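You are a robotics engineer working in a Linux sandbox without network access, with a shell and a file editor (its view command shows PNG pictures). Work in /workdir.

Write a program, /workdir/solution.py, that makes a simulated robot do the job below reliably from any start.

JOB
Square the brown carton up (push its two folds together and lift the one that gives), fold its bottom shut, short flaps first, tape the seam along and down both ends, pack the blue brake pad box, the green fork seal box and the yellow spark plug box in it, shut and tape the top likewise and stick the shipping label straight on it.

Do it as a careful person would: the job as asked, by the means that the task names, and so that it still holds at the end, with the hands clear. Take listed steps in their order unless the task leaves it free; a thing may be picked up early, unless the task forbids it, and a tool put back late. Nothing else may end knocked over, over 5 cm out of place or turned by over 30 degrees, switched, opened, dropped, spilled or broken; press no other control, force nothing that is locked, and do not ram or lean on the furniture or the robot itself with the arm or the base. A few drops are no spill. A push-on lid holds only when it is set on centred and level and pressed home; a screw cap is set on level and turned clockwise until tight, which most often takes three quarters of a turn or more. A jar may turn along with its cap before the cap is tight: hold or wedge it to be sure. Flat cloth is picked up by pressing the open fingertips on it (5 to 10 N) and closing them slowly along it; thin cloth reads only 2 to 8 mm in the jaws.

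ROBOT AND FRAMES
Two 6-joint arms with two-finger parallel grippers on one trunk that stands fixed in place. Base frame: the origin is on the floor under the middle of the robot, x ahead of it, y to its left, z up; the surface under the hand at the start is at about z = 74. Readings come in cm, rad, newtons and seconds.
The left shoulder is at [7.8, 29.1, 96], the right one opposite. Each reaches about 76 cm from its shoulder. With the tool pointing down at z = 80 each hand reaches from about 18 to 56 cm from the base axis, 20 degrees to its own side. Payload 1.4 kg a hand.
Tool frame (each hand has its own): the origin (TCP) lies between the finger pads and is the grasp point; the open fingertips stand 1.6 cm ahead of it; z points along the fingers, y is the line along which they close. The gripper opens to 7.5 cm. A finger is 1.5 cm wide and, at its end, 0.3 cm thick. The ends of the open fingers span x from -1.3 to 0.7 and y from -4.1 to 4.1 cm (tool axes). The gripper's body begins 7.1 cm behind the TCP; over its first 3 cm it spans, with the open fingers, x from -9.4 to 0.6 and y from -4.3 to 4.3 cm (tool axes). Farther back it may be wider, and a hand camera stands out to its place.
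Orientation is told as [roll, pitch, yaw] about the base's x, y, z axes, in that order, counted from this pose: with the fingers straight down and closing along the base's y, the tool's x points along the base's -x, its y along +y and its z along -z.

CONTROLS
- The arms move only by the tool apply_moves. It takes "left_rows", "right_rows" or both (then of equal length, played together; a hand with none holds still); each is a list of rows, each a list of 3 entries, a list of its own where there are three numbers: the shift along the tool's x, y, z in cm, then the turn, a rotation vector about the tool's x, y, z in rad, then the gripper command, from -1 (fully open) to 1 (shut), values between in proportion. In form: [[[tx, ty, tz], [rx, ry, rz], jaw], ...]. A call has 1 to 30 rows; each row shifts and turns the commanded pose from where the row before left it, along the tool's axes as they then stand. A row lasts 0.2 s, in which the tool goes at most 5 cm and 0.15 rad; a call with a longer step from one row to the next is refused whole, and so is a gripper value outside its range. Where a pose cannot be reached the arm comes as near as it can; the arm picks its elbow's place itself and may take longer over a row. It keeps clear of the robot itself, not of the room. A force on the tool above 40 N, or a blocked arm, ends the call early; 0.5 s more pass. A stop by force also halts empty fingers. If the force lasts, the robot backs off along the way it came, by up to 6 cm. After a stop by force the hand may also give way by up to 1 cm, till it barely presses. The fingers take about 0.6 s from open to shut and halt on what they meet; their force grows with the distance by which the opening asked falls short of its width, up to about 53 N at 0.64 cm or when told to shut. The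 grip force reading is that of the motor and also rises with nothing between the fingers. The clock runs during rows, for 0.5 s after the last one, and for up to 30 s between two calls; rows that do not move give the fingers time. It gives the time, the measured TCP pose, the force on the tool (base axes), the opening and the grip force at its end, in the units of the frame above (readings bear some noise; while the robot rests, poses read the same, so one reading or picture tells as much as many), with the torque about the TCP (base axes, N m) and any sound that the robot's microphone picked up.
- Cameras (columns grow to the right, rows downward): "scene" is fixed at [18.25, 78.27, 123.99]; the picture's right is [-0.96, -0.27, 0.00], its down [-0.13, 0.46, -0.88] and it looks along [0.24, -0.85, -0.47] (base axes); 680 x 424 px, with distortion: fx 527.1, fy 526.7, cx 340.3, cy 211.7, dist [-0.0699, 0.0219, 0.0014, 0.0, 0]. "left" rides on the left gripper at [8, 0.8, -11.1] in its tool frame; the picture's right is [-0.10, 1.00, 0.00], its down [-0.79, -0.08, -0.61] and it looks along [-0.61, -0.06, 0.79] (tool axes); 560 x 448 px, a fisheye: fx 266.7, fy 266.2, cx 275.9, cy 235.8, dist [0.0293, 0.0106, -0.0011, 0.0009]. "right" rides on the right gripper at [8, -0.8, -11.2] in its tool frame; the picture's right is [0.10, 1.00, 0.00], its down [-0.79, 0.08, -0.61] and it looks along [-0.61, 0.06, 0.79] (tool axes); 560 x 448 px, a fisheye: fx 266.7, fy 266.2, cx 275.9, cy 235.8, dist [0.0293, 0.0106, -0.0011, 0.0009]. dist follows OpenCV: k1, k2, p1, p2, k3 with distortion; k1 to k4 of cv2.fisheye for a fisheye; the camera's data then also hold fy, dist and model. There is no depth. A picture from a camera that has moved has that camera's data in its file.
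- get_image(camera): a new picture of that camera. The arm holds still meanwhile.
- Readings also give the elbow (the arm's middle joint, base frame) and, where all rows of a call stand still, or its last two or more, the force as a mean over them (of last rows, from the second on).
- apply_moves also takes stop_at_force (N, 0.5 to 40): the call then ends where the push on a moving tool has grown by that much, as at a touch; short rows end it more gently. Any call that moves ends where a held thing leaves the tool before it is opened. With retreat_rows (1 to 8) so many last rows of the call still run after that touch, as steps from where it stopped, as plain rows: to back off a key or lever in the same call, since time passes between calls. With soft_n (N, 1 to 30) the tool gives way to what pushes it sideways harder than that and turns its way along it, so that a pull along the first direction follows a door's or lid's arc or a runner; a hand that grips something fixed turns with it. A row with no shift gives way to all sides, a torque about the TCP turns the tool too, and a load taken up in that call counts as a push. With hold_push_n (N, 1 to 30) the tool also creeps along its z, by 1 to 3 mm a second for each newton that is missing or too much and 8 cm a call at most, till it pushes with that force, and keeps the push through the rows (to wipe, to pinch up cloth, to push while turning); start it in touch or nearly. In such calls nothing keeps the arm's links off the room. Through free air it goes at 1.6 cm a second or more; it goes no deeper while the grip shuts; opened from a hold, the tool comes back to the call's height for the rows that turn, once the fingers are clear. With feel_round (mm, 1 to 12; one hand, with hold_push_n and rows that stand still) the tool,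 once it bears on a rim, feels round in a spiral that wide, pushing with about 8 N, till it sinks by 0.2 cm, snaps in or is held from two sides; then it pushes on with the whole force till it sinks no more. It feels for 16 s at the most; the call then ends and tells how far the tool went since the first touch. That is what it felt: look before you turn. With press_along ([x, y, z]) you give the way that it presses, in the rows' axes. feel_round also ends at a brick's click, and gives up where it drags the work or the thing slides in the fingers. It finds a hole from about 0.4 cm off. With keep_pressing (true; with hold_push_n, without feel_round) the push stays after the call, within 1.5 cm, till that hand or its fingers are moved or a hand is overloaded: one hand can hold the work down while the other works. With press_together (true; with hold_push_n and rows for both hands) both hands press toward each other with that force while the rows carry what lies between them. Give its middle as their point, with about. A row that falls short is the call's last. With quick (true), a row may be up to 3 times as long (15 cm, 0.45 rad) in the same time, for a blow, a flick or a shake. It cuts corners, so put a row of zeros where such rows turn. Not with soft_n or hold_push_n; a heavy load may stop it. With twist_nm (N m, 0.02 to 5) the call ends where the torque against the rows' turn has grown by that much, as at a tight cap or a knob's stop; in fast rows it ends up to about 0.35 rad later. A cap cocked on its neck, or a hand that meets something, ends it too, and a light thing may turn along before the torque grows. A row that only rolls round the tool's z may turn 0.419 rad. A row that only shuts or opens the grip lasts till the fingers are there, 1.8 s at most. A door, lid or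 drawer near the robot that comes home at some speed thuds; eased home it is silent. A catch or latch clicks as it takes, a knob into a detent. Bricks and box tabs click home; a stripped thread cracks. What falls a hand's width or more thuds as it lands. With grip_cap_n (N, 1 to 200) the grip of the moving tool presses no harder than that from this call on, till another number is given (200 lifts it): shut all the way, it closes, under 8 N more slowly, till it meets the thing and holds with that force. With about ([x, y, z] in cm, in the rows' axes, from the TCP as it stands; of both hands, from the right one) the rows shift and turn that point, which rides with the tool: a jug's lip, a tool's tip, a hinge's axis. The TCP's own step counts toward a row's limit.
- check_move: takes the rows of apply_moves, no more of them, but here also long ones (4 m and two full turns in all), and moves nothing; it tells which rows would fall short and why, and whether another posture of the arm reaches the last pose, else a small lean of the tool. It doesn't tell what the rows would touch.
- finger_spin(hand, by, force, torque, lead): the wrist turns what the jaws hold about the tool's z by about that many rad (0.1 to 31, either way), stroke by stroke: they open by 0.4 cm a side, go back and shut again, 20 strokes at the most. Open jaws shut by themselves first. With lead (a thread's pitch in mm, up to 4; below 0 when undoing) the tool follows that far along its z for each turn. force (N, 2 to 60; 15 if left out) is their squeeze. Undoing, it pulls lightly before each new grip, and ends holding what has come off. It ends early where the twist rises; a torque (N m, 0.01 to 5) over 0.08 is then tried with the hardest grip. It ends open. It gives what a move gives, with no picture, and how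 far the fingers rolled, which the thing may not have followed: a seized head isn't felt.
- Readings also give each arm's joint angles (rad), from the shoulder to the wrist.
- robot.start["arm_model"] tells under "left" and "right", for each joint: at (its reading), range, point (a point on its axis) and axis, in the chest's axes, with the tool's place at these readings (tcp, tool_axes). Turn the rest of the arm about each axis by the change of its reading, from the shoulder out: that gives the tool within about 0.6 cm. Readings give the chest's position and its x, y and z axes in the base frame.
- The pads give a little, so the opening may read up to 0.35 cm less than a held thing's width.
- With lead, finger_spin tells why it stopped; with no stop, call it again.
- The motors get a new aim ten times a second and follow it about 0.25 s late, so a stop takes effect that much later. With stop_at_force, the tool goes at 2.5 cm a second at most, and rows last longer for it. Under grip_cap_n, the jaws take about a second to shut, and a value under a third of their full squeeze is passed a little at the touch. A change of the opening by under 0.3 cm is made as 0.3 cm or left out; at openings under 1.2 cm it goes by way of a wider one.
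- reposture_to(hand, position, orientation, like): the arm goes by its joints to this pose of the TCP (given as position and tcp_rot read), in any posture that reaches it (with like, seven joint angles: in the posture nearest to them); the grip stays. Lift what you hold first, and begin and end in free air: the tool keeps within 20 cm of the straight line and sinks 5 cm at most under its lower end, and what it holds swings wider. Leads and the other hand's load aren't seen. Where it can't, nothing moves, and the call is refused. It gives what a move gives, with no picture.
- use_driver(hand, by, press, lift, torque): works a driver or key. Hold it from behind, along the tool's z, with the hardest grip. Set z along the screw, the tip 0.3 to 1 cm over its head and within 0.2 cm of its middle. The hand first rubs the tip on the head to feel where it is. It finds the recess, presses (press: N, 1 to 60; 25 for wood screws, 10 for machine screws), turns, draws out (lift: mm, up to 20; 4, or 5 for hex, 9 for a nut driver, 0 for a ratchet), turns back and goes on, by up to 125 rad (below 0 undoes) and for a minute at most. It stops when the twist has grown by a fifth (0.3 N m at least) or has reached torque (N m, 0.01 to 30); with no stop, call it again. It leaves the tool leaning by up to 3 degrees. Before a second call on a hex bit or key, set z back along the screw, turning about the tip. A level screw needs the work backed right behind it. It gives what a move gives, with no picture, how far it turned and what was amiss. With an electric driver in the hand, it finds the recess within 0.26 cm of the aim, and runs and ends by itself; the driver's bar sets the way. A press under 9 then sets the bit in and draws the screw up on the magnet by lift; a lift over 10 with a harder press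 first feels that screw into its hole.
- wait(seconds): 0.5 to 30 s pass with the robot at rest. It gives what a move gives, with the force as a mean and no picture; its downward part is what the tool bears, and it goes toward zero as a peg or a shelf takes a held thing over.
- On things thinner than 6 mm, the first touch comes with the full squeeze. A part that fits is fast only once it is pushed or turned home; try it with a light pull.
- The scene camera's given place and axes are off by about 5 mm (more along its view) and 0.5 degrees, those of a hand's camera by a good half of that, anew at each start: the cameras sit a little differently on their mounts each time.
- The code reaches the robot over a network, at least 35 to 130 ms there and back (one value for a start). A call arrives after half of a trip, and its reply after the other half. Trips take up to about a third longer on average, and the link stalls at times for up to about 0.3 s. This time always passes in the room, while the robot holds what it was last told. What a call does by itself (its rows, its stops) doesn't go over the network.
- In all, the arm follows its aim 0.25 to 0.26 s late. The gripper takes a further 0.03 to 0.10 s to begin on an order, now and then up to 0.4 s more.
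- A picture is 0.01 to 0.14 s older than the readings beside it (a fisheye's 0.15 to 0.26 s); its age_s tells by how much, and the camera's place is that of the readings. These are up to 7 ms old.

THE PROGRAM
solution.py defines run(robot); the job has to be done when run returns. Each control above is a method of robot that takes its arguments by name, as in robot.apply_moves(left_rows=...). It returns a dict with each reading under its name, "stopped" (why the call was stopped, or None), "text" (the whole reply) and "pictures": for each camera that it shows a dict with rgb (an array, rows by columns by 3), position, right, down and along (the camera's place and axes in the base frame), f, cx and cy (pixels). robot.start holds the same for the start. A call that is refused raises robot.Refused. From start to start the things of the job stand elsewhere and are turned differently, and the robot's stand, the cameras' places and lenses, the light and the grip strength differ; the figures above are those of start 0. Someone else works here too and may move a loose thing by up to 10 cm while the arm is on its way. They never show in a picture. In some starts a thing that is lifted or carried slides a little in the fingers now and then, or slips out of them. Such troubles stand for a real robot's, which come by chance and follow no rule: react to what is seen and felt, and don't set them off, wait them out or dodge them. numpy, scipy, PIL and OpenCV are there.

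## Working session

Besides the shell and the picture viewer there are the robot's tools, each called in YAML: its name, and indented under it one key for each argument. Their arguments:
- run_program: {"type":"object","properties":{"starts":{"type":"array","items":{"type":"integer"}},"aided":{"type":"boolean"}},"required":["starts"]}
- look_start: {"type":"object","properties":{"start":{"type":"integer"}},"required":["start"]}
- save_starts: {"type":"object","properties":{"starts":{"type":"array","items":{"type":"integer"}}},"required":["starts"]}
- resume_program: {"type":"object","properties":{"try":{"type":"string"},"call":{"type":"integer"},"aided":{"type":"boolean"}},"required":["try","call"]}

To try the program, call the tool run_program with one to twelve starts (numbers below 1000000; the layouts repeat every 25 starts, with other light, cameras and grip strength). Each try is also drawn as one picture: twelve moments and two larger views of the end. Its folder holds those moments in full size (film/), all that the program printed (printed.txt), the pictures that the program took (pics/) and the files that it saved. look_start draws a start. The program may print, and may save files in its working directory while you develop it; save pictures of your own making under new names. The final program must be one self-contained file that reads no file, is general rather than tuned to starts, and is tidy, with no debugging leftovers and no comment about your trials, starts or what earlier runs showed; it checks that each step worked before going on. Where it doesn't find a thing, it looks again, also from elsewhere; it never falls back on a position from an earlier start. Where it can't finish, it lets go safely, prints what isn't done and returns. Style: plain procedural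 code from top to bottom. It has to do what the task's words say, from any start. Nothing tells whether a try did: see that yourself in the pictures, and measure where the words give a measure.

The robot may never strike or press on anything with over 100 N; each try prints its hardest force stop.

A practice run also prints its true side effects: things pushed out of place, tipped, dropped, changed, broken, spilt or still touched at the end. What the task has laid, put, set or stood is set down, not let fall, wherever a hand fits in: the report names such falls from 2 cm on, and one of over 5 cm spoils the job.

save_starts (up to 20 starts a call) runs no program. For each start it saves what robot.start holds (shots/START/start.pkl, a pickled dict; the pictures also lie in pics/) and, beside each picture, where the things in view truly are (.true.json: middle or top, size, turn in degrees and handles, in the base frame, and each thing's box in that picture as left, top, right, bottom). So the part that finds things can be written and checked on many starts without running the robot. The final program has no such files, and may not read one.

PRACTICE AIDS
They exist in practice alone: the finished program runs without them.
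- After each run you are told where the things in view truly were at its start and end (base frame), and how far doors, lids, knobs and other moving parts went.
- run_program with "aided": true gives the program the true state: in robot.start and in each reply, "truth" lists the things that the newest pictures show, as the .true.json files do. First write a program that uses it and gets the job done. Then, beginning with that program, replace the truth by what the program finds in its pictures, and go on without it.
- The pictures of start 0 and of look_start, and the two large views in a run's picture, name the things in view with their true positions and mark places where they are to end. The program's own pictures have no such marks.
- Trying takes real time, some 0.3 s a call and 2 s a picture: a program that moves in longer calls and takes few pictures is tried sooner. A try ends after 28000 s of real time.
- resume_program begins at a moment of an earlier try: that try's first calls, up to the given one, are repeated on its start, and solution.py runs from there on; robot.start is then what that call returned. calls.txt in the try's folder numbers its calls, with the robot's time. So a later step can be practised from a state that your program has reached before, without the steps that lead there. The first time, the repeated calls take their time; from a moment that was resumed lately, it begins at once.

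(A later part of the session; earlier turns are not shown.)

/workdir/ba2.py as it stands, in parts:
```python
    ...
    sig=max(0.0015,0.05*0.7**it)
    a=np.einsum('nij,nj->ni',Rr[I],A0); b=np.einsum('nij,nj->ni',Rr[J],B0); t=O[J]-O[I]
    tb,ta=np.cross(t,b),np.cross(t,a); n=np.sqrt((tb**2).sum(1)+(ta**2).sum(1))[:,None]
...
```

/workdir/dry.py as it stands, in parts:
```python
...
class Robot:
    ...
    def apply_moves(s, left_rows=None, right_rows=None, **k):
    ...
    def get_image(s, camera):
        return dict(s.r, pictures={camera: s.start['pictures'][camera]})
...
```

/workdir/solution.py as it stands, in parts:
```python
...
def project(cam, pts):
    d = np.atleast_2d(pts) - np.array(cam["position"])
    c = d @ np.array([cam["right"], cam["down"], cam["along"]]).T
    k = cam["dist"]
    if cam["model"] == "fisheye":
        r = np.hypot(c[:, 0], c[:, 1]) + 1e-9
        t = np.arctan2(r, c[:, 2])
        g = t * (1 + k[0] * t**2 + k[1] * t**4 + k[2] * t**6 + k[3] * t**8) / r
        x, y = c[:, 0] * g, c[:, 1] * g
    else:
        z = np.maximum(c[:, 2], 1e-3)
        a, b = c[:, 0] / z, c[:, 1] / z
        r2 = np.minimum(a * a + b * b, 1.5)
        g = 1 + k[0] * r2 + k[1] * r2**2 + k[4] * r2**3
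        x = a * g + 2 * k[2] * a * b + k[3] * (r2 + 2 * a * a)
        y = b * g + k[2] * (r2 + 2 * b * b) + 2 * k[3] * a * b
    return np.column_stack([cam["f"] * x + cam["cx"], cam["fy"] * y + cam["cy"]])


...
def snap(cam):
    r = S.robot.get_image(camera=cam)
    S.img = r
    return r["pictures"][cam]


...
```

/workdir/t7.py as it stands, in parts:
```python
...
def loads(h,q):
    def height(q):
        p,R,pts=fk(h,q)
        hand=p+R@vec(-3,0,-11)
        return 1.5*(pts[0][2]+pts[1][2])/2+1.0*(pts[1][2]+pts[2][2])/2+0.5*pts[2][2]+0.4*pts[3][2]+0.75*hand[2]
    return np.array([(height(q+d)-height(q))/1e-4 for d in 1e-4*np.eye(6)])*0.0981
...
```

View /workdir/v/a.png

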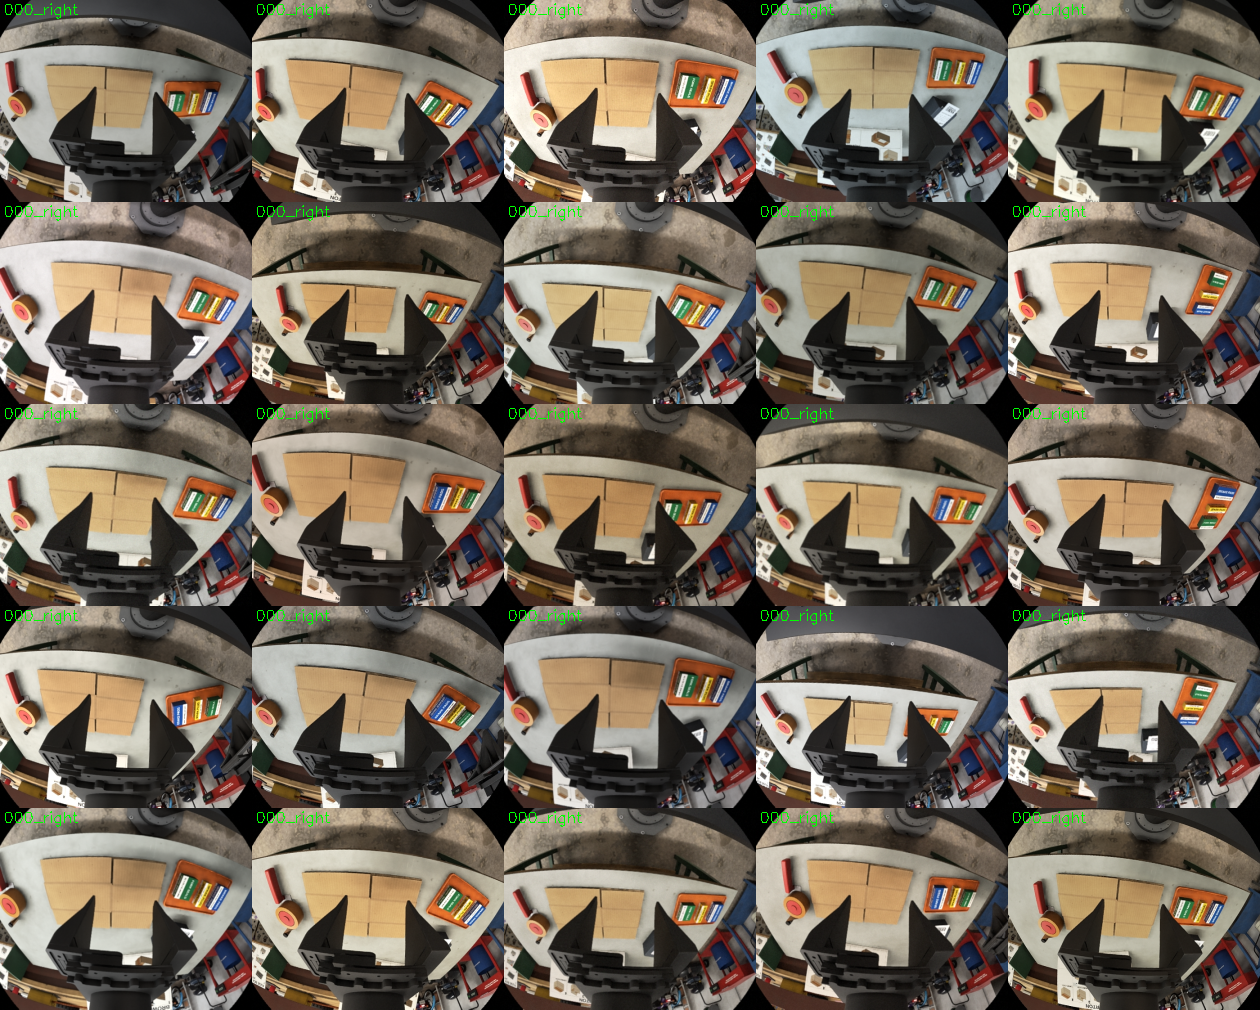

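```bash
mkdir -p /workdir/src; cd /workdir; cat > src/a_geom.py <<'EOF'
import math
import re

import cv2
import numpy as np
from scipy.spatial.transform import Rotation

HANDS = ("left", "right")
EX, EY, EZ = np.eye(3)
DOWN = np.diag([-1.0, 1.0, -1.0])
rad, deg, norm = math.radians, math.degrees, np.linalg.norm


class Trouble(Exception):
    """A step cannot be done."""


# ---------------------------------------------------------------- geometry
# Lengths are in cm, angles in degrees (joints: radians). A pose is (point, axes);
# a block is (middle, axes, half sizes).

def vec(*a):
    return np.array(a, float)


def unit(v):
    return np.asarray(v, float) / norm(v, axis=-1, keepdims=True)


def sin(degrees):
    return math.sin(rad(degrees))


def cos(degrees):
    return math.cos(rad(degrees))


def turn(w):
    """Rotation by a rotation vector in degrees."""
    return cv2.Rodrigues(np.radians(np.asarray(w, float)))[0]


def rot(axis, degrees):
    return turn(unit(axis) * degrees)


def turn_of(R):
    return np.degrees(Rotation.from_matrix(R).as_rotvec())


def heading(v):
    return deg(math.atan2(v[1], v[0]))


def wrap(angle, period=360.0):
    return (angle + period / 2) % period - period / 2


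def tool(yaw=0.0, pitch=0.0, roll=0.0, side=0.0):
    """Tool axes: fingers down, raised by pitch toward the heading yaw, leant to the left by side, rolled."""
    return rot(EZ, yaw) @ rot(EY, -pitch) @ rot(EX, side) @ rot(EZ, roll) @ DOWN


def at(place, R, point):
    """The pose that puts a point, given in the tool's axes, at a place."""
    return np.asarray(place, float) - R @ np.asarray(point, float), R


def between(a, b, t):
    return a[0] + (b[0] - a[0]) * t, a[1] @ turn(turn_of(a[1].T @ b[1]) * t)


def line(a, b, n):
    return [between(a, b, i / n) for i in range(1, n + 1)]


def steps(a, b, cm, degrees):
    return max(1, math.ceil(max(norm(b[0] - a[0]) / cm, norm(turn_of(a[1].T @ b[1])) / degrees)))


def depth(origin, dirs, blocks):
    """Distance along each ray to the nearest block (inf where there is none)."""
    best = np.full(len(dirs), np.inf)
    for c, A, s in blocks:
        o, d = (origin - c) @ A, dirs @ A + 1e-12
        t0, t1 = (-s - o) / d, (s - o) / d
        near, far = np.minimum(t0, t1).max(1), np.maximum(t0, t1).min(1)
        best = np.where((near < far) & (near > 0), np.minimum(best, near), best)
    return best


def clearance(points, blocks):
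    """Least distance from the points to the blocks (below 0: inside)."""
    least = np.inf
    for c, A, s in blocks:
        d = np.abs((points - c) @ A) - s
        least = min(least, (norm(np.maximum(d, 0), axis=1) + np.minimum(d.max(1), 0)).min())
    return least
EOF
cat > src/b_arm.py <<'EOF'


# ---------------------------------------------------------------- the arms

LIMITS = np.array([[-2.583, 3.019], [-1.536, 2.059], [0.035, 3.054], [-1.536, 1.536], [0.035, 3.107], [-2.059, 2.059]])
UPPER, FORE, CRANK = 26.4, math.hypot(24.5, 6.0), math.atan2(6.0, 24.5)
STIFFNESS = vec(80, 80, 80, 10, 10, 10)                     # of the motors, N m per rad
FLEX = np.radians([0.05, 0.045, 0.08, 0.32, 0.6, 0.5])      # behind the motors, rad per N m
BACKLASH = np.radians([0.16, 0.08, 0.04, 0.03, 0.08, 0.09])
SAG = np.radians([0, -0.1, -0.2, 0, 0, 0])
TIP = vec(-0.2, 0, 1.6)
OPEN = 7.5


class S:
    """What the program keeps between its steps."""
    robot = last = None
    cal = {}    # per camera: errors of the arm's base (6), its joints (6) and the camera's mount (6)
    cmd = {}    # pose last commanded, as the motors count it
    aim = {}    # true pose last wanted
    lag = {}    # side of each joint's friction band, -1 to 1
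    trim = {}   # joint offsets that make up for what is left of the sag
    push = {}   # force that the hand is to exert, and where (tool axes)
    load = {}   # weight that the hand carries, and where (tool axes)
    gap = {}    # opening last asked for


def side_of(hand):
    return 1 if hand == "left" else -1


def fk(hand, q):
    """Tool pose as the motors count it, and the six joints' points and axes."""
    s = side_of(hand)
    p, R, points, axes = vec(6, 30 * s, 96), np.eye(3), [], []
    for axis, angle, link in zip((-s * EZ, EY, EY, EY, s * EX, s * EZ), np.degrees(q) - (0, 0, 90, 90, 90, 0),
                                 ((2, 0, 0), (0, 0, UPPER), (24.5, 0, 6), (0, 0, -7.4), (0, 0, 0), (-4.4, 0, -16.63))):
        points.append(p)
        axes.append(R @ axis)
        R = R @ turn(axis * angle)
        p = p + R @ link
    return p, R @ DOWN, np.array(points), np.array(axes)


def ik(hand, p, R):
    """Joint angles for a pose as the motors count it, and their margin to the limits (below 0: out of reach)."""
    s = side_of(hand)
    w = p - R @ vec(4.4, 0, 16.63) - vec(6, 30 * s, 96)
    yaw = math.atan2(w[1], w[0])
    M = rot(EZ, -deg(yaw)) @ R @ DOWN
    pitch, side, roll = math.atan2(M[0, 2], M[2, 2]), -math.asin(np.clip(M[1, 2], -1, 1)), math.atan2(M[1, 0], M[1, 1])
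    r, h = math.hypot(w[0], w[1]) - 2 + 7.4 * math.sin(pitch), w[2] + 7.4 * math.cos(pitch)
    d = math.hypot(r, h)
    bend = math.acos(np.clip((d * d - UPPER**2 - FORE**2) / (2 * UPPER * FORE), -1, 1))
    lift = math.atan2(r, h) - math.atan2(FORE * math.sin(bend), UPPER + FORE * math.cos(bend))
    q = vec(-s * yaw, lift, bend + CRANK, pitch - lift - bend - CRANK + math.pi, math.pi / 2 + s * side, s * roll)
    return q, min(np.min(q - LIMITS[:, 0]), np.min(LIMITS[:, 1] - q), (UPPER + FORE - d) / 10)


def torques(hand, q, force, point):
    """Joint torques (N m) of a force at a point of the tool."""
    p, R, points, axes = fk(hand, q)
    return (np.cross(p + R @ point - points, force) * axes).sum(1) / 100


def weight(hand, q):
    """Joint torques (N m) of the arm's own weight."""
    p, R, points, axes = fk(hand, q)
    masses = [(1.47, points[1:3].mean(0), 2), (0.98, points[2:4].mean(0), 3), (0.47, points[3], 3),
              (0.4, points[4], 4), (0.8, p + R @ vec(-3, 0, -9), 6)]
    return sum((np.cross(c - points, -0.0981 * m * EZ) * axes).sum(1) * (np.arange(6) < n) for m, c, n in masses)


def friction(q):
    """How far each joint trails its aim; it grows with the weight that the joint bears."""
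    fore, hand = math.sin(q[1] + q[2] - CRANK), math.sin(q[1] + q[2] + q[3] - math.pi)
    return np.radians([0.38, 0.3 + 0.11 * abs(6.2 * math.sin(q[1]) + 5.2 * fore - 1.1 * hand), 0.8, 0.6 + 0.5 * abs(hand), 0.75, 0.65])


def effort(hand, q, push=None):
    """Joint torques that the hand's push and its load call for."""
    force, point = S.push[hand] if push is None else push
    return torques(hand, q, force, point) + torques(hand, q, S.load[hand][0] * EZ, S.load[hand][1])


def bent(hand, q):
    """Motor angles plus the give of the parts behind the motors."""
    return q + FLEX * (weight(hand, q) - effort(hand, q)) - BACKLASH * S.lag[hand]


def calibrated(hand, q, cal):
    """True tool pose for joint angles q."""
    p, R = fk(hand, q + np.radians(cal[6:12]))[:2]
    base, tilt = vec(6, 30 * side_of(hand), 96), turn(cal[3:6])
    return base + cal[:3] + tilt @ (p - base), tilt @ R


def solve(hand, goal):
    """Joint angles for a true tool pose, and their margin to the limits."""
    cal = S.cal[hand]
    base, tilt = vec(6, 30 * side_of(hand), 96), turn(cal[3:6])
    q, margin = ik(hand, base + tilt.T @ (goal[0] - cal[:3] - base), tilt.T @ goal[1])
    q = q - np.radians(cal[6:12])
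    return q, min(margin, np.min(q - LIMITS[:, 0]), np.min(LIMITS[:, 1] - q))


def reading(hand, reply=None):
    reply = reply or S.last
    return np.array(reply[hand + "_position"], float), Rotation.from_euler("xyz", reply[hand + "_tcp_rot"]).as_matrix() @ DOWN


def joints(hand):
    return bent(hand, ik(hand, *reading(hand))[0])


def pose(hand):
    return calibrated(hand, joints(hand), S.cal[hand])


def where(hand, point=TIP):
    p, R = pose(hand)
    return p + R @ point


def opening(hand):
    return S.last[hand + "_finger_gap"]


def hand_parts(goal, gap):
    """The hand as convex sets of points: two fingers, the body, the wrist and the camera."""
    def cuts(*rows):
        return np.array([(x, y, z) for z, xs, ys in rows for x in xs for y in ys], float)
    g = gap / 2
    finger = cuts((1.6, (-1.0, 0.6), (g, g + 0.3)), (-1, (-2.6, 0.7), (g, g + 0.75)), (-6.6, (-8.0, 0.7), (g, g + 2.6)))
    parts = [finger, finger * (1, -1, 1), cuts((-7.1, (-9.4, 0.6), (-4.8, 4.8)), (-10.1, (-9.4, 0.6), (-4.8, 4.8))),
             cuts((-10, (-7.4, -1.4), (-3, 3)), (-19.5, (-7.4, -1.4), (-3, 3))),
             cuts((-9.8, (7.3, 10.5), (-2.3, 2.3)), (-13.5, (-1.4, 10.5), (-2.3, 2.3)))]
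    return [goal[0] + part @ goal[1].T for part in parts]


def arm_parts(hand):
    """Upper arm, forearm and wrist link as convex sets of points."""
    points = fk(hand, joints(hand) + np.radians(S.cal[hand][6:12]))[2] + S.cal[hand][:3]
    ball = 4.6 * np.vstack([np.eye(3), -np.eye(3), unit(np.array(np.meshgrid(*[(-1, 1)] * 3)).reshape(3, -1).T)])
    return [np.vstack([points[i] + ball, points[i + 1] + ball]) for i in (1, 2, 3)]


# ---------------------------------------------------------------- moving

def resync(hand):
    """Take the measured pose as the commanded one, as the robot does when it is blocked."""
    S.lag[hand], S.trim[hand], S.push[hand] = np.zeros(6), np.zeros(6), (np.zeros(3), TIP)
    S.cmd[hand], S.aim[hand] = reading(hand), pose(hand)


def begin(robot):
    S.robot, S.last = robot, robot.start
    S.cal["scene"] = np.zeros(18)
    for hand in HANDS:
        S.cal[hand] = np.r_[0, 0, 0, 0, -1.0, np.zeros(13)]
        S.load[hand], S.gap[hand] = (0.0, TIP), min(OPEN, opening(hand))
        resync(hand)


def commands(hand, path, push):
    """Commanded poses for a path of true ones: each joint is aimed past its friction, sag and load."""
    before, (f0, point) = solve(hand, S.aim[hand])[0], S.push[hand]
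    f1 = f0 if push is None else np.asarray(push, float)
    solved = [solve(hand, goal) for goal in path]
    if min(margin for _, margin in solved) < 0.005:
        log("REACH", hand, min(zip(solved, path), key=lambda s: s[0][1]))
        raise Trouble(f"a place is out of the {hand} hand's reach")
    out = []
    for i, (q, _) in enumerate(solved):
        S.push[hand] = (f0 + (f1 - f0) * (i + 1) / len(path), point)
        S.lag[hand] = np.clip(S.lag[hand] + (q - before) / rad(0.25), -1, 1)
        S.trim[hand] = S.trim[hand] * np.exp(-np.abs(q - before) / rad(8))
        before = q
        c = 2 * q - bent(hand, q) + S.lag[hand] * friction(q) + SAG + S.trim[hand] + effort(hand, q) / STIFFNESS
        c = np.clip(c, LIMITS[:, 0] + 0.01, LIMITS[:, 1] - 0.01)
        c[2] = max(c[2], CRANK + 0.12)
        out.append(fk(hand, c)[:2])
    S.aim[hand] = path[-1]
    return out


def play(paths, push=None, gap=None, **options):
    """Run a path of true poses for one hand or both, going over to the given pushes and openings. False if stopped."""
    push, gap = push or {}, gap or {}
    n = max(len(path) for path in paths.values())
    aims = {h: (path + [path[-1]] * n)[:n] for h, path in paths.items()}
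    gaps = {h: np.linspace(S.gap[h], gap.get(h, S.gap[h]), n + 1)[1:] for h in paths}
    track = {h: [(S.cmd[h], S.aim[h])] for h in paths}
    cmds = {h: commands(h, aims[h], push.get(h)) for h in paths}
    S.gap.update(gap)
    rows = {h: [] for h in paths}
    for i in range(n):
        k = max(steps(S.cmd[h], cmds[h][i], 4.85, 8.3) for h in paths)
        for h in paths:
            for q, Q in line(S.cmd[h], cmds[h][i], k):
                p, R = S.cmd[h]
                t, w = (R.T @ (q - p)).round(2), np.radians(turn_of(R.T @ Q)).round(3)
                t, w = t * (norm(t) > 0.045), w * (norm(w) > 0.0025)
                rows[h].append([t.tolist(), w.tolist(), float(1 - 2 * gaps[h][i] / OPEN)])
                S.cmd[h] = (p + R @ t, R @ turn(np.degrees(w)))
                track[h].append((S.cmd[h], aims[h][i]))
    for k in range(0, len(rows[h]), 30):
        S.last = S.robot.apply_moves(**{h + "_rows": r[k:k + 30] for h, r in rows.items()}, **options)
        log_reply()
        if S.last["stopped"]:
            found = re.search(r"row (\d+)", S.last["stopped"])
            end = k + (int(found.group(1)) if found else 30)
            for h in paths:
                if "measured one" in S.last["stopped"]:
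                    resync(h)
                else:
                    S.cmd[h], S.aim[h] = min(track[h][k:end + 1], key=lambda t: norm(t[0][0] - reading(h)[0]))
            return False
    return True


def move(v=4.0, n=1, push=None, gap=None, options=None, **goals):
    """Go in a straight line, at v cm a row and in at least n rows."""
    n = max(n, *(steps(S.aim[h], goal, v, min(6.5, 2 + 2 * v)) for h, goal in goals.items()))
    return play({h: line(S.aim[h], goal, n) for h, goal in goals.items()}, push, gap, **(options or {}))


def swing(gap=None, **goals):
    """Go through free air by the joints."""
    ends = {h: (solve(h, S.aim[h])[0], solve(h, goal)[0]) for h, goal in goals.items()}
    n = max(int(np.abs(b - a).max() / 0.085) + 2 for a, b in ends.values())
    return play({h: [calibrated(h, a + (b - a) * i / n, S.cal[h]) for i in range(1, n)] + [goals[h]] * 2
                 for h, (a, b) in ends.items()}, gap=gap)


def stay(*hands, n=3, push=None, gap=None, **options):
    return play({h: [S.aim[h]] * n for h in hands}, push, gap, **options)


def settle(*hands, tol=0.15, rounds=3):
    """Trim away what the hands have fallen short of their aims."""
    for _ in range(rounds):
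        todo = [h for h in hands if norm(pose(h)[0] - S.aim[h][0]) > tol or norm(turn_of(pose(h)[1].T @ S.aim[h][1])) > 6 * tol]
        if not todo:
            return
        for h in todo:
            short = solve(h, S.aim[h])[0] - joints(h)
            off = np.abs(short) > np.radians([0.12, 0.12, 0.15, 0.25, 0.25, 0.5])
            S.trim[h] = np.where(off & (S.lag[h] * np.sign(short) > 0.9), S.trim[h] + 0.8 * short, S.trim[h])
            S.lag[h] = np.where(off, np.sign(short), S.lag[h])
        stay(*todo, n=2)
EOF
cat > src/c_see.py <<'EOF'


# ---------------------------------------------------------------- seeing

TABLE = 74.0
CARD = vec(0.19, -0.29)     # the carton's colour: logs of red and of blue over green, beside the bench's


def project(cam, points):
    c = (np.atleast_2d(points) - cam["position"]) @ cam["axes"]
    k = cam["dist"]
    if cam["fisheye"]:
        r = np.hypot(c[:, 0], c[:, 1]) + 1e-9
        t = np.arctan2(r, c[:, 2])
        g = np.minimum(t * (1 + k[0] * t**2 + k[1] * t**4 + k[2] * t**6 + k[3] * t**8), 4) / r
        x, y = c[:, 0] * g, c[:, 1] * g
    else:
        a, b = (c[:, :2] / np.maximum(c[:, 2:], 1.0)).T
        r2 = np.minimum(a * a + b * b, 1.5)
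        g = 1 + k[0] * r2 + k[1] * r2**2 + k[4] * r2**3
        x, y = a * g + 2 * k[2] * a * b + k[3] * (r2 + 2 * a * a), b * g + k[2] * (r2 + 2 * b * b) + 2 * k[3] * a * b
    return np.column_stack([cam["f"] * x + cam["cx"], cam["fy"] * y + cam["cy"]])


def rays(cam, px):
    px = np.atleast_2d(np.asarray(px, float))
    x, y = (px[:, 0] - cam["cx"]) / cam["f"], (px[:, 1] - cam["cy"]) / cam["fy"]
    k = cam["dist"]
    if cam["fisheye"]:
        t = r = np.hypot(x, y) + 1e-9
        for _ in range(8):
            t = r / (1 + k[0] * t**2 + k[1] * t**4 + k[2] * t**6 + k[3] * t**8)
        c = np.column_stack([np.sin(t) * x / r, np.sin(t) * y / r, np.cos(t)])
    else:
        a, b = x, y
        for _ in range(8):
            r2 = a * a + b * b
            g = 1 + k[0] * r2 + k[1] * r2**2 + k[4] * r2**3
            a, b = (x - 2 * k[2] * a * b - k[3] * (r2 + 2 * a * a)) / g, (y - k[2] * (r2 + 2 * b * b) - 2 * k[3] * a * b) / g
        c = unit(np.column_stack([a, b, np.ones_like(a)]))
    return c @ cam["axes"].T


def sample(image, px):
    """The image's values at pixels (any shape by 2); 0 outside it."""
    flat = np.asarray(px, np.float32).reshape(-1, 2)
    rows = np.resize(flat, (len(flat) // 1000 + 1, 1000, 2))
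    return cv2.remap(image, rows, None, cv2.INTER_LINEAR).reshape(-1, *image.shape[2:])[:len(flat)].reshape(px.shape[:-1] + image.shape[2:])


def placed(cam, cal, goal=None):
    """The picture with its camera where a calibration puts it (or where it would be with the tool at goal)."""
    p, R = goal or (calibrated(cam["name"], cam["joints"], cal) if cam["name"] in HANDS else (np.zeros(3), np.eye(3)))
    return dict(cam, position=p + R @ (cam["mount"][0] + cal[12:15]), axes=R @ turn(cal[15:18]) @ cam["mount"][1])


def develop(name, picture):
    """A picture with its camera's true place, its colours beside the bench's, and where the robot does not hide the room."""
    axes = Rotation.from_matrix(np.column_stack([picture[k] for k in ("right", "down", "along")])).as_matrix()
    p, R = reading(name) if name in HANDS else (np.zeros(3), np.eye(3))
    cam = dict(picture, name=name, fisheye=picture.get("model") == "fisheye", mount=(R.T @ (picture["position"] - p), R.T @ axes),
               joints=joints(name) if name in HANDS else None)
    cam = placed(cam, S.cal[name])
    rgb = picture["rgb"].astype(np.float32)
    free = np.ones(rgb.shape[:2], np.uint8)
    for hand in HANDS:
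        own = hand == name
        parts = hand_parts(pose(hand), opening(hand))
        for part in parts[:4] if own else parts + arm_parts(hand):
            dense = (part[:, None] + (part[None] - part[:, None]) * np.linspace(0, 0.5, 4)[:, None, None, None]).reshape(-1, 3)
            dense = dense[unit(dense - cam["position"]) @ cam["axes"][:, 2] > 0.1]
            if len(dense):
                cv2.fillConvexPoly(free, cv2.convexHull(project(cam, dense).clip(-3000, 3000).astype(np.int32)), 0)
    if cam["fisheye"]:
        v, u = np.indices(free.shape)
        free[np.hypot(u - cam["cx"], v - cam["cy"]) > 1.13 * cam["f"]] = 0
    cam["free"] = cv2.erode(free, np.ones((5, 5), np.uint8), borderValue=0).astype(np.float32)
    tint = np.log((rgb[..., [0, 2]] + 10) / (rgb[..., [1]] + 10))
    grey = (rgb[..., 1] > 110) & (rgb.max(2) < 252) & (norm(tint - (0.03, -0.07), axis=2) < 0.17) & (free > 0)
    if grey.sum() > 2000:
        S.white[name] = np.median(tint[grey], axis=0)
    cam["tint"] = tint - S.white.get(name, np.zeros(2, np.float32))
    return cam


def look(name):
    S.last = S.robot.get_image(camera=name)
    return develop(name, S.last["pictures"][name])


def likeness(cam, colour):
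    """1 where the picture has this colour, falling to 0 at the bench's grey and as far off in any other way."""
    d = cam["tint"] - np.float32(colour)
    way = unit(colour).astype(np.float32)
    return np.clip(1 - np.hypot(d @ way, 1.5 * (d @ (way[::-1] * np.float32((1, -1))))) / norm(colour), 0, 0.8).astype(np.float32) / 0.8


def edge_samples(blocks, step):
    """Points on the blocks' edges: block number, place in half sizes, and the axis that the edge runs along."""
    out = []
    for k, (_, _, s) in enumerate(blocks):
        for i in np.flatnonzero(s > 0.6):
            for t in np.linspace(-1, 1, int(2 * s[i] / step) + 3)[1:-1]:
                out += [(k, *np.roll((t, a, b), i), i) for a in (-1, 1) for b in (-1, 1)]
    out = np.array(out)
    return out[:, 0].astype(int), out[:, 1:4], out[:, 4].astype(int)


def edge_points(blocks, samples):
    k, u, i = samples
    c, A, s = (np.array(part) for part in zip(*blocks))
    return c[k] + np.einsum("nij,nj->ni", A[k], u * s[k]), A[k, :, i]


def outline(cam, blocks, points, tangents, hiding=()):
    """Which edge points lie on the blocks' visible outline, with their pixels and outward normals."""
    px = project(cam, points)
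    n = unit((project(cam, points + 0.05 * tangents) - px)[:, ::-1] * (1, -1) + 1e-9)
    toward = points - cam["position"]
    i = np.flatnonzero((sample(cam["free"], px) > 0.9) & (unit(toward) @ cam["axes"][:, 2] > 0.2)
                       & (depth(cam["position"], unit(toward), hiding) > norm(toward, axis=1)))
    hit = [np.isfinite(depth(cam["position"], rays(cam, px[i] + k * n[i]), blocks)) for k in (-2.5, -0.08, 0.08, 2.5)]
    way = 1 * (hit[0] & hit[1] & ~hit[2] & ~hit[3]) - 1 * (~hit[0] & ~hit[1] & hit[2] & hit[3])
    i, way = i[way != 0], way[way != 0]
    return i, px[i], n[i] * way[:, None]


def find_steps(cam, field, px, n, reach):
    """How far along the normals the field falls most, and by how much."""
    s = np.arange(-reach - 3, reach + 3.01, 0.5)
    spots = px[:, None] + s[None, :, None] * n[:, None]
    along = (n[:, ::-1] * (1, -1))[:, None]
    profile = sum(sample(field, spots + k * along) for k in (-1, 0, 1)) / 3
    fall = cv2.filter2D(profile, -1, np.float32([[1, 2, 3, 3, 2, 0, -2, -3, -3, -2, -1]]) / 11) * (sample(cam["free"], spots) > 0.9)
    fall, s = fall[:, 5:-5], s[5:-5]
    k = (fall * (1 - 0.3 * (s / reach) ** 2))[:, 1:-1].argmax(1) + 1
    a, b, c = (fall[np.arange(len(k)), k + d] for d in (-1, 0, 1))
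    return s[k] + 0.5 * np.clip((c - a) / (2 * np.maximum(2 * b - a - c, 1e-6)), -1, 1), b


def fit(build, x, prior, spread, fields, reaches=(12, 12, 7, 4, 3, 3), step=1.2, hiding=()):
    """Fit build(x) = (blocks, pictures) to the outlines in the fields. Gives x, and each picture's share of outline met."""
    x, spread = np.array(x, float), np.asarray(spread, float)
    samples = edge_samples(build(x)[0], step)
    for reach in reaches:
        blocks, cams = build(x)
        points, tangents = edge_points(blocks, samples)
        found, shares = [], []
        for cam, field in zip(cams, fields):
            i, px, n = outline(cam, blocks, points, tangents, hiding)
            off, height = find_steps(cam, field, px, n, reach) if len(i) else (np.zeros(0), np.zeros(0))
            good = height > 0.25
            found.append((i[good], px[good], n[good], off[good]))
            shares.append(np.sum(good & (np.abs(off) < 1.6)) / max(len(i), 12))
        slopes = []
        for d in np.diag(spread * 1e-3):
            blocks, cams = build(x + d)
            points = edge_points(blocks, samples)[0]
            slopes.append(np.concatenate([((project(cam, points[i]) - px) * n).sum(1) for cam, (i, px, n, _) in zip(cams, found)]) / 1e-3)
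        J, off = np.array(slopes).T, np.concatenate([f[3] for f in found])
        dx, scale = np.zeros(len(x)), max(0.8, reach / 3)
        for _ in range(4):
            w = 1 / (1 + ((off - J @ dx) / scale) ** 2) ** 2 / scale**2
            dx = np.linalg.solve(J.T @ (w[:, None] * J) + np.eye(len(x)), J.T @ (w * off) + (prior - x) / spread)
        x = x + dx * spread
    return x, np.array(shares)


def plan_view(cams, fields, z, box=(15, 85, -85, 50), cell=0.5):
    """The fields seen from above on a level plane: the grid's x and y, their mean and where anything was seen."""
    X, Y = np.meshgrid(np.arange(*box[:2], cell), np.arange(*box[2:], cell), indexing="ij")
    points = np.column_stack([X.ravel(), Y.ravel(), np.full(X.size, z)])
    total, seen = np.zeros(X.size), np.zeros(X.size)
    for cam, field in zip(cams, fields):
        px = project(cam, points)
        w = sample(cam["free"], px) * (unit(points - cam["position"]) @ cam["axes"][:, 2] > 0.2)
        total, seen = total + w * sample(field, px), seen + w
    return X, Y, (total / np.maximum(seen, 1e-3)).reshape(X.shape), seen.reshape(X.shape) > 0.5


def best_rectangle(view, size, yaws, rim=2.0):
    """Middle, heading and score (1: perfect) of the rectangle that is most like the field inside and least round it."""
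    X, Y, value, seen = view
    cell, evidence = X[1, 0] - X[0, 0], np.where(seen, 2 * value - 1, 0).astype(np.float32)
    r = int((norm(size) / 2 + rim) / cell) + 1
    u, v = np.mgrid[-r:r + 1, -r:r + 1] * cell
    best = (-np.inf,)
    for yaw in yaws:
        out = np.maximum(np.abs(u * cos(yaw) + v * sin(yaw)) - size[0] / 2, np.abs(v * cos(yaw) - u * sin(yaw)) - size[1] / 2)
        kernel = 1.0 * (out < 0) - 1.0 * ((out > 0) & (out < rim))
        score = cv2.filter2D(evidence, -1, np.float32(kernel / np.abs(kernel).sum()), borderType=cv2.BORDER_CONSTANT)
        k = np.unravel_index(score.argmax(), score.shape)
        best = max(best, (score[k], X[k], Y[k], yaw))
    return vec(*best[1:]), best[0]


# ---------------------------------------------------------------- the carton

LONG, WIDE, BOARD, FLAP = 22.0, 15.0, 0.35, 7.5


def panels(place, square, bottom=(0, 0, 0, 0), top=(0, 0, 0, 0)):
    """Blocks of the front, left, back and right wall, each followed by its bottom and its top flap.
    The carton's x runs from its bottom to its top, its y along the front wall, its z toward the back wall."""
    lean = WIDE * vec(0, -cos(square), sin(square))
    a, b = (LONG * EY - lean) / 2, (-LONG * EY - lean) / 2
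    ring, out = [b, a, a + lean, b + lean, b], []
    for i in range(4):
        along = unit(ring[i + 1] - ring[i])
        inward = vec(0, -along[2], along[1])
        middle = (ring[i] + ring[i + 1] - BOARD * inward) / 2
        half, hinge = (WIDE / 2, 4.7) if i % 2 else (LONG / 2, 5.1)
        out.append((middle, np.column_stack([EX, along, inward]), vec(hinge, half, BOARD / 2)))
        for end, angle in ((-1, bottom[i]), (1, top[i])):
            u, n = end * EX * cos(angle) + inward * sin(angle), end * inward * cos(angle) - EX * sin(angle)
            out.append((middle + end * hinge * EX + u * FLAP / 2, np.column_stack([u, along, n]), vec(FLAP / 2, half - 0.3, BOARD / 2)))
    return [(place[0] + place[1] @ c, place[1] @ A, s) for c, A, s in out]


def lying(x, y, yaw, square):
    """The carton's pose when it lies on its front wall, whose middle is at x, y."""
    R = rot(EZ, yaw)
    return vec(x, y, TABLE + BOARD) + R @ vec(0, -cos(square), sin(square)) * WIDE / 2, R
EOF
cat > src/d_cal.py <<'EOF'


# ---------------------------------------------------------------- calibration

PARK = {"left": (vec(27, 36, 100), tool(15, 15)), "right": (vec(27, -44, 100), tool(-25, 15))}
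ARM_SPREAD = np.r_[[0.8] * 3, [0.3] * 3, [2.5] * 6, [0.25] * 3, [0.35] * 3]


def spot_flat_carton(cams):
    """x, y and heading of the flat carton's front wall, roughly."""
    view = plan_view(cams, [likeness(cam, CARD) for cam in cams], TABLE + 0.8)
    (x, y, yaw), score = best_rectangle(view, (25, 37), range(-40, 41, 4))
    log("flat carton", x, y, yaw, round(float(score), 2))
    return vec(x - 7.5 * sin(yaw), y + 7.5 * cos(yaw), yaw) if score > 0.3 else None


def survey_poses(hand, cam, flat, count):
    """Tool poses, as unlike each other as can be, from which the hand's camera sees the whole flat carton."""
    rng = np.random.default_rng(0)
    middle, R = lying(*flat, 2)
    rim = middle + np.array([(a * 12.6, b * 18.5, 0) for a in (-1, 0, 1) for b in (-1, -0.5, 0, 0.5, 1) if max(abs(a), abs(b)) == 1]) @ R.T
    options = []
    for _ in range(2500):
        goal = (vec(rng.uniform(26, middle[0] + 10), middle[1] + rng.uniform(-22, 22), rng.uniform(89, 103)),
                tool(rng.uniform(-60, 45) if hand == "left" else rng.uniform(-45, 60), rng.uniform(-10, 50), rng.uniform(-70, 70), rng.uniform(-40, 40)))
        q, margin = solve(hand, goal)
        if margin > 0.2 and q[2] < 2.4 and sample(cam["free"], project(placed(cam, S.cal[hand], goal), rim)).mean() > 0.8:
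            options.append((q * (2, 2, 2, 1, 1, 0.6), goal))
    if len(options) < count:
        raise Trouble("the carton cannot be seen from within reach")
    chosen = [0]
    while len(chosen) < count:
        chosen.append(int(np.argmax([min(norm(q - options[k][0]) for k in chosen) for q, _ in options])))
    order, q = [], solve(hand, S.aim[hand])[0] * (2, 2, 2, 1, 1, 0.6)
    while chosen:
        k = min(chosen, key=lambda k: norm(options[k][0] - q))
        chosen.remove(k)
        q = options[k][0]
        order.append(options[k][1])
    return order


def fit_cameras(cams, flat):
    """Fit the carton's place and the errors of the cameras and of the arms that bear them. Gives the place and the shares met."""
    names = sorted({cam["name"] for cam in cams})
    fields = [likeness(cam, CARD) for cam in cams]
    free = {name: np.arange(12 * (name == "scene"), 18) for name in names}
    ends = np.cumsum([3] + [len(free[name]) for name in names])

    def cal(x, name):
        full, k = np.zeros(18), names.index(name)
        full[free[name]] = x[ends[k]:ends[k + 1]]
        return full

    def build(x):
        return panels(lying(*x[:3], 2), 2), [placed(cam, cal(x, cam["name"])) for cam in cams]

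    prior = np.concatenate([flat] + [np.zeros(6) if name == "scene" else np.r_[0, 0, 0, 0, -1.0, np.zeros(13)] for name in names])
    spread = np.concatenate([(5, 5, 5)] + [np.full(6, 0.55) if name == "scene" else ARM_SPREAD for name in names])
    x = np.concatenate([flat] + [S.cal[name][free[name]] for name in names])
    x, shares = fit(build, x, prior, spread, fields, (40, 40, 25, 15, 8, 5, 3, 3), step=1.5)
    log("calibration", x[:3], shares)
    return x[:3], {name: cal(x, name) for name in names}, shares


def calibrate():
    """Learn where the hands truly are from views of the flat carton. Gives the carton's place."""
    first = [develop(name, S.last["pictures"][name]) for name in HANDS]
    flat = spot_flat_carton(first + [develop("scene", S.last["pictures"]["scene"])])
    for attempt in range(3):
        swing(**PARK)
        if flat is None or attempt:
            flat = spot_flat_carton([look(name) for name in S.cal])
        if flat is None:
            continue
        cams = [look("scene")]
        for hand, cam in zip(HANDS, first):
            for goal in survey_poses(hand, cam, flat, 8):
                swing(**{hand: goal})
                stay(hand)
                cams.append(look(hand))
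            swing(**{hand: PARK[hand]})
        flat, cal, shares = fit_cameras(cams, flat)
        if np.sum(shares[1:] < 0.6) <= 1:
            for name in cal:
                q = solve(name, S.aim[name])[0] if name in HANDS else None
                S.cal[name] = cal[name]
                if name in HANDS:
                    S.aim[name] = calibrated(name, q, cal[name])
            return flat
    raise Trouble("the flat carton was not found")
EOF
sed -i 's/^    gap = {}    # opening last asked for/    gap = {}    # opening last asked for\n    white = {}  # tint of the bench in each camera/' src/b_arm.py
cat > src/z_dev.py <<'EOF'


# ---- development helpers
import pickle, base64
np.set_printoptions(precision=2, suppress=True, linewidth=190)


def log(*a):
    with open('log.txt', 'a') as f:
        print(*a, file=f)


class Counter:
    def __init__(s, robot, n=0):
        s.r, s.n, s.start, s.Refused = robot, n, robot.start, robot.Refused
    def __getattr__(s, k):
        f = getattr(s.r, k)
        def g(*a, **kw):
            s.n += 1
            return f(*a, **kw)
        return g


def log_reply():
    t = [l for l in S.last['text'].split('\n') if not re.match(r'(left_|right_|time|chest|truth)', l) and l.strip()]
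    if t or S.last['stopped']:
        log('   !!', getattr(S.robot, 'n', ''), S.last['stopped'] or '', ' | '.join(t)[:420])


def truth(reply=None):
    return {t["name"].replace('brown carton ', ''): t for t in (reply or S.last).get("truth", [])}


def th(tag, hands=HANDS, point=TIP):
    T = truth()
    c = T.get('brown carton') or dict(centre=0, yaw=0, tilt=0)
    ab = lambda k: ''.join(w[0] for w in k.split())[:2]
    log(f'{tag:7s}#{getattr(S.robot, "n", "")}', c['centre'], c['yaw'], c['tilt'], ' '.join(f"{ab(k)}={t['now']:.0f}" for k, t in sorted(T.items(), key=lambda k: k[0].split()[::-1]) if 'now' in t and abs(t['now']) > 0.6 and k not in ('back wall',) and not (k == 'right wall' and 'left wall' in T)),
        *[f"{h[0].upper()}{where(h, point).round(1)} e{(where(h, point) - S.aim[h][0] - S.aim[h][1] @ point).round(1)} F{np.round(S.last[h + '_contact_force']).astype(int)} g{opening(h):.1f}" for h in hands])
    return (T.get('left wall') or T.get('right wall') or {}).get('now')


def checkpoint(name, **extra):
    st = {k: v for k, v in vars(S).items() if not k.startswith('__') and k not in ('robot', 'last')}
    pickle.dump((S.robot.n, st, extra), open(f'ck_{name}.pkl', 'wb'))
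    log('checkpoint', name, 'call', S.robot.n)


def restore(robot):
    n, st, extra = pickle.loads(base64.b64decode(CHECKPOINT))
    for k, v in st.items():
        setattr(S, k, v)
    S.robot, S.last = Counter(robot, n), robot.start
    return extra
EOF
cat > mk.sh <<'EOF'
#!/bin/bash
# mk.sh [-c checkpoint.pkl] files...
ck=""; if [ "$1" = "-c" ]; then ck=$2; shift 2; fi
cat src/[a-y]_*.py src/z_dev.py > solution.py
if [ -n "$ck" ]; then echo "CHECKPOINT = '$(base64 -w0 $ck)'" >> solution.py; python3 -c "import pickle;print('resume at call',pickle.load(open('$ck','rb'))[0])"; fi
cat "$@" >> solution.py; python3 -m py_compile solution.py
EOF
cat > L.py <<'EOF'
import glob, json
for _f in sorted(glob.glob('/workdir/src/*.py')): exec(compile(open(_f).read(), _f, 'exec'))
def log(*a): print(*a)
EOF
cat > t_cal.py <<'EOF'
from L import *
import time
for run in ('runs/028_start1','runs/028_start0'):
  data,T,am=pickle.load(open(run+'/cal.pkl','rb')); tr=[None]+pickle.load(open(run+'/true.pkl','rb'))
  st=pickle.load(open(f'shots/{run[-1]}/start.pkl','rb'))
  class Rb: start=st
  begin(Rb)
  cams=[]
  for d in data:
    S.last=dict(st)
    for h in HANDS:
        p,R=d[1]['p'] if d[0]==h else (vec(26,42 if h=='left' else -48,100),tool(30*side_of(h),15))
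        S.last[h+'_position'],S.last[h+'_tcp_rot']=p,Rotation.from_matrix(R@DOWN).as_euler('xyz')
        if d[0]==h: S.lag[h]=np.sign(d[1]['dq'])
    cams.append(develop(d[0],d[2]))
  flat=spot_flat_carton(cams[:2])
  for o in (1,11):
    t=time.time(); sel=[0]+list(range(o,o+8))+list(range(36+o,44+o))
    f,cal,sh=fit_cameras([cams[k] for k in sel],flat); print(round(time.time()-t,1),'s')
    c=T['brown carton']; Rw=rot(EZ,c['yaw']+90-f[2]); W=lambda p: Rw@(p-vec(f[0],f[1],0))+vec(*c['centre'][:2],0)
    for h in HANDS:
        E=[]
        for k in range(1,73):
            if cams[k]['name']!=h: continue
            c2=placed(cams[k],cal[h]); A=np.column_stack([tr[k][a] for a in ('right','down','along')])
            tipc=cams[k]['mount'][1].T@(TIP-cams[k]['mount'][0])
            E.append(np.r_[W(c2['position']+c2['axes']@tipc)-tr[k]['position']-A@tipc,turn_of(Rw@c2['axes']@A.T)])
        E=np.array(E); print(h,'med',np.median(E,0),'mad',np.median(np.abs(E-np.median(E,0)),0)*1.48,'\n  ',*cal[h].reshape(-1,6))
    print(cal['scene'][12:])
ims=[np.hstack([(cams[k]['rgb'][:,:,::-1]*(0.5+0.5*cams[k]['free'][...,None])+(1-cams[k]['free'][...,None])*(60,0,0))[:424,:560].astype(np.uint8) for k in (0,2,40)]),np.hstack([cv2.cvtColor((likeness(cams[k],CARD)*255).astype(np.uint8),cv2.COLOR_GRAY2BGR)[:424,:560] for k in (0,2,40)])]
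cv2.imwrite('v/a.png',np.vstack(ims))
EOF
python3 t_cal.py
```

```text
flat carton 47.0 -19.5 0.0 0.86
calibration [ 47.78 -12.52  -0.17] [0.9  0.98 1.   1.   0.97 1.   0.97 0.99 1.   1.   1.   1.   0.98 1.   1.   1.   1.  ]
1.4 s
left med [ 0.05  0.09 -0.09 -0.13  0.05 -0.06] mad [0.07 0.07 0.07 0.07 0.06 0.08] 
   [-0.14 -0.37 -0.14  0.02 -1.06  0.01] [-0.4  -0.11  0.72 -1.19 -1.23  1.88] [-0.23  0.17 -0.19  0.02 -0.29 -0.12]
right med [ 0.07  0.02  0.01 -0.02  0.16 -0.01] mad [0.04 0.04 0.04 0.07 0.09 0.04] 
   [-0.12 -0.1  -0.3   0.16 -0.78  0.01] [ 0.26  0.05 -0.31  0.26  1.07 -3.26] [-0.11 -0.04  0.11 -0.19 -0.49 -0.05]
[ 0.11  0.23 -0.11  0.15  0.11 -0.1 ]
calibration [ 47.76 -12.64  -0.17] [0.9  1.   0.91 0.92 0.97 1.   0.96 0.99 1.   1.   1.   0.98 0.94 1.   1.   0.94 0.95]
1.3 s
left med [ 0.09  0.06 -0.19 -0.33 -0.11 -0.11] mad [0.11 0.1  0.13 0.16 0.19 0.07] 
   [-0.15 -0.14 -0.29  0.32 -0.84  0.  ] [-0.11 -0.43  0.42 -1.21 -1.24  2.19] [-0.32  0.06 -0.02 -0.01 -0.41 -0.08]
right med [ 0.1  -0.   -0.01  0.    0.3   0.01] mad [0.09 0.05 0.07 0.1  0.13 0.07] 
   [-0.04 -0.15  0.11  0.16 -0.77  0.  ] [ 0.16  0.22  0.51 -0.62  0.9  -3.4 ] [-0.08 -0.09  0.1  -0.07 -0.5  -0.02]
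[ 0.08  0.15 -0.12  0.15  0.11 -0.11]
flat carton 44.5 -15.5 0.0 0.74
calibration [41.75 -7.06 -0.42] [0.92 0.97 0.91 1.   1.   0.92 1.   1.   0.95 1.   1.   1.   0.95 0.91 1.   0.99 0.88]
1.3 s
left med [ 0.04 -0.   -0.01 -0.04  0.07  0.03] mad [0.05 0.07 0.09 0.12 0.08 0.06] 
   [ 0.69  0.19 -0.48  0.02 -1.38  0.  ] [-0.19  0.58 -0.04  3.29 -2.37 -0.54] [ 0.13 -0.01 -0.15 -0.02 -0.46  0.02]
right med [ 0.19 -0.04 -0.22  0.27  0.05  0.08] mad [0.13 0.1  0.19 0.21 0.19 0.18] 
   [ 0.05 -0.04 -0.71  0.4  -1.26 -0.01] [-0.96  0.75 -0.61  3.12 -2.29 -0.19] [ 0.21 -0.23 -0.54 -0.3  -0.51  0.09]
[-0.32 -0.08 -0.11  0.05  0.61 -0.24]
calibration [41.86 -7.08 -0.46] [0.88 1.   1.   1.   0.97 1.   1.   1.   0.94 0.92 1.   0.95 0.99 1.   1.   1.   1.  ]
1.3 s
left med [ 0.02  0.05 -0.04 -0.09 -0.02 -0.04] mad [0.04 0.07 0.05 0.12 0.11 0.11] 
   [ 0.59  0.2  -0.88  0.23 -1.05  0.01] [-0.27 -0.13 -0.3   3.61 -2.18 -0.75] [-0.05 -0.06 -0.18 -0.1  -0.23  0.04]
right med [ 0.21  0.04 -0.09 -0.02  0.07  0.13] mad [0.1  0.12 0.11 0.16 0.15 0.16] 
   [ 0.08 -0.05 -0.16 -0.02 -1.16 -0.01] [-0.98  0.82  0.24  1.99 -2.45 -0.05] [ 0.07 -0.25 -0.46 -0.26 -0.37  0.1 ]
[-0.29 -0.08 -0.1   0.05  0.58 -0.22]
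```

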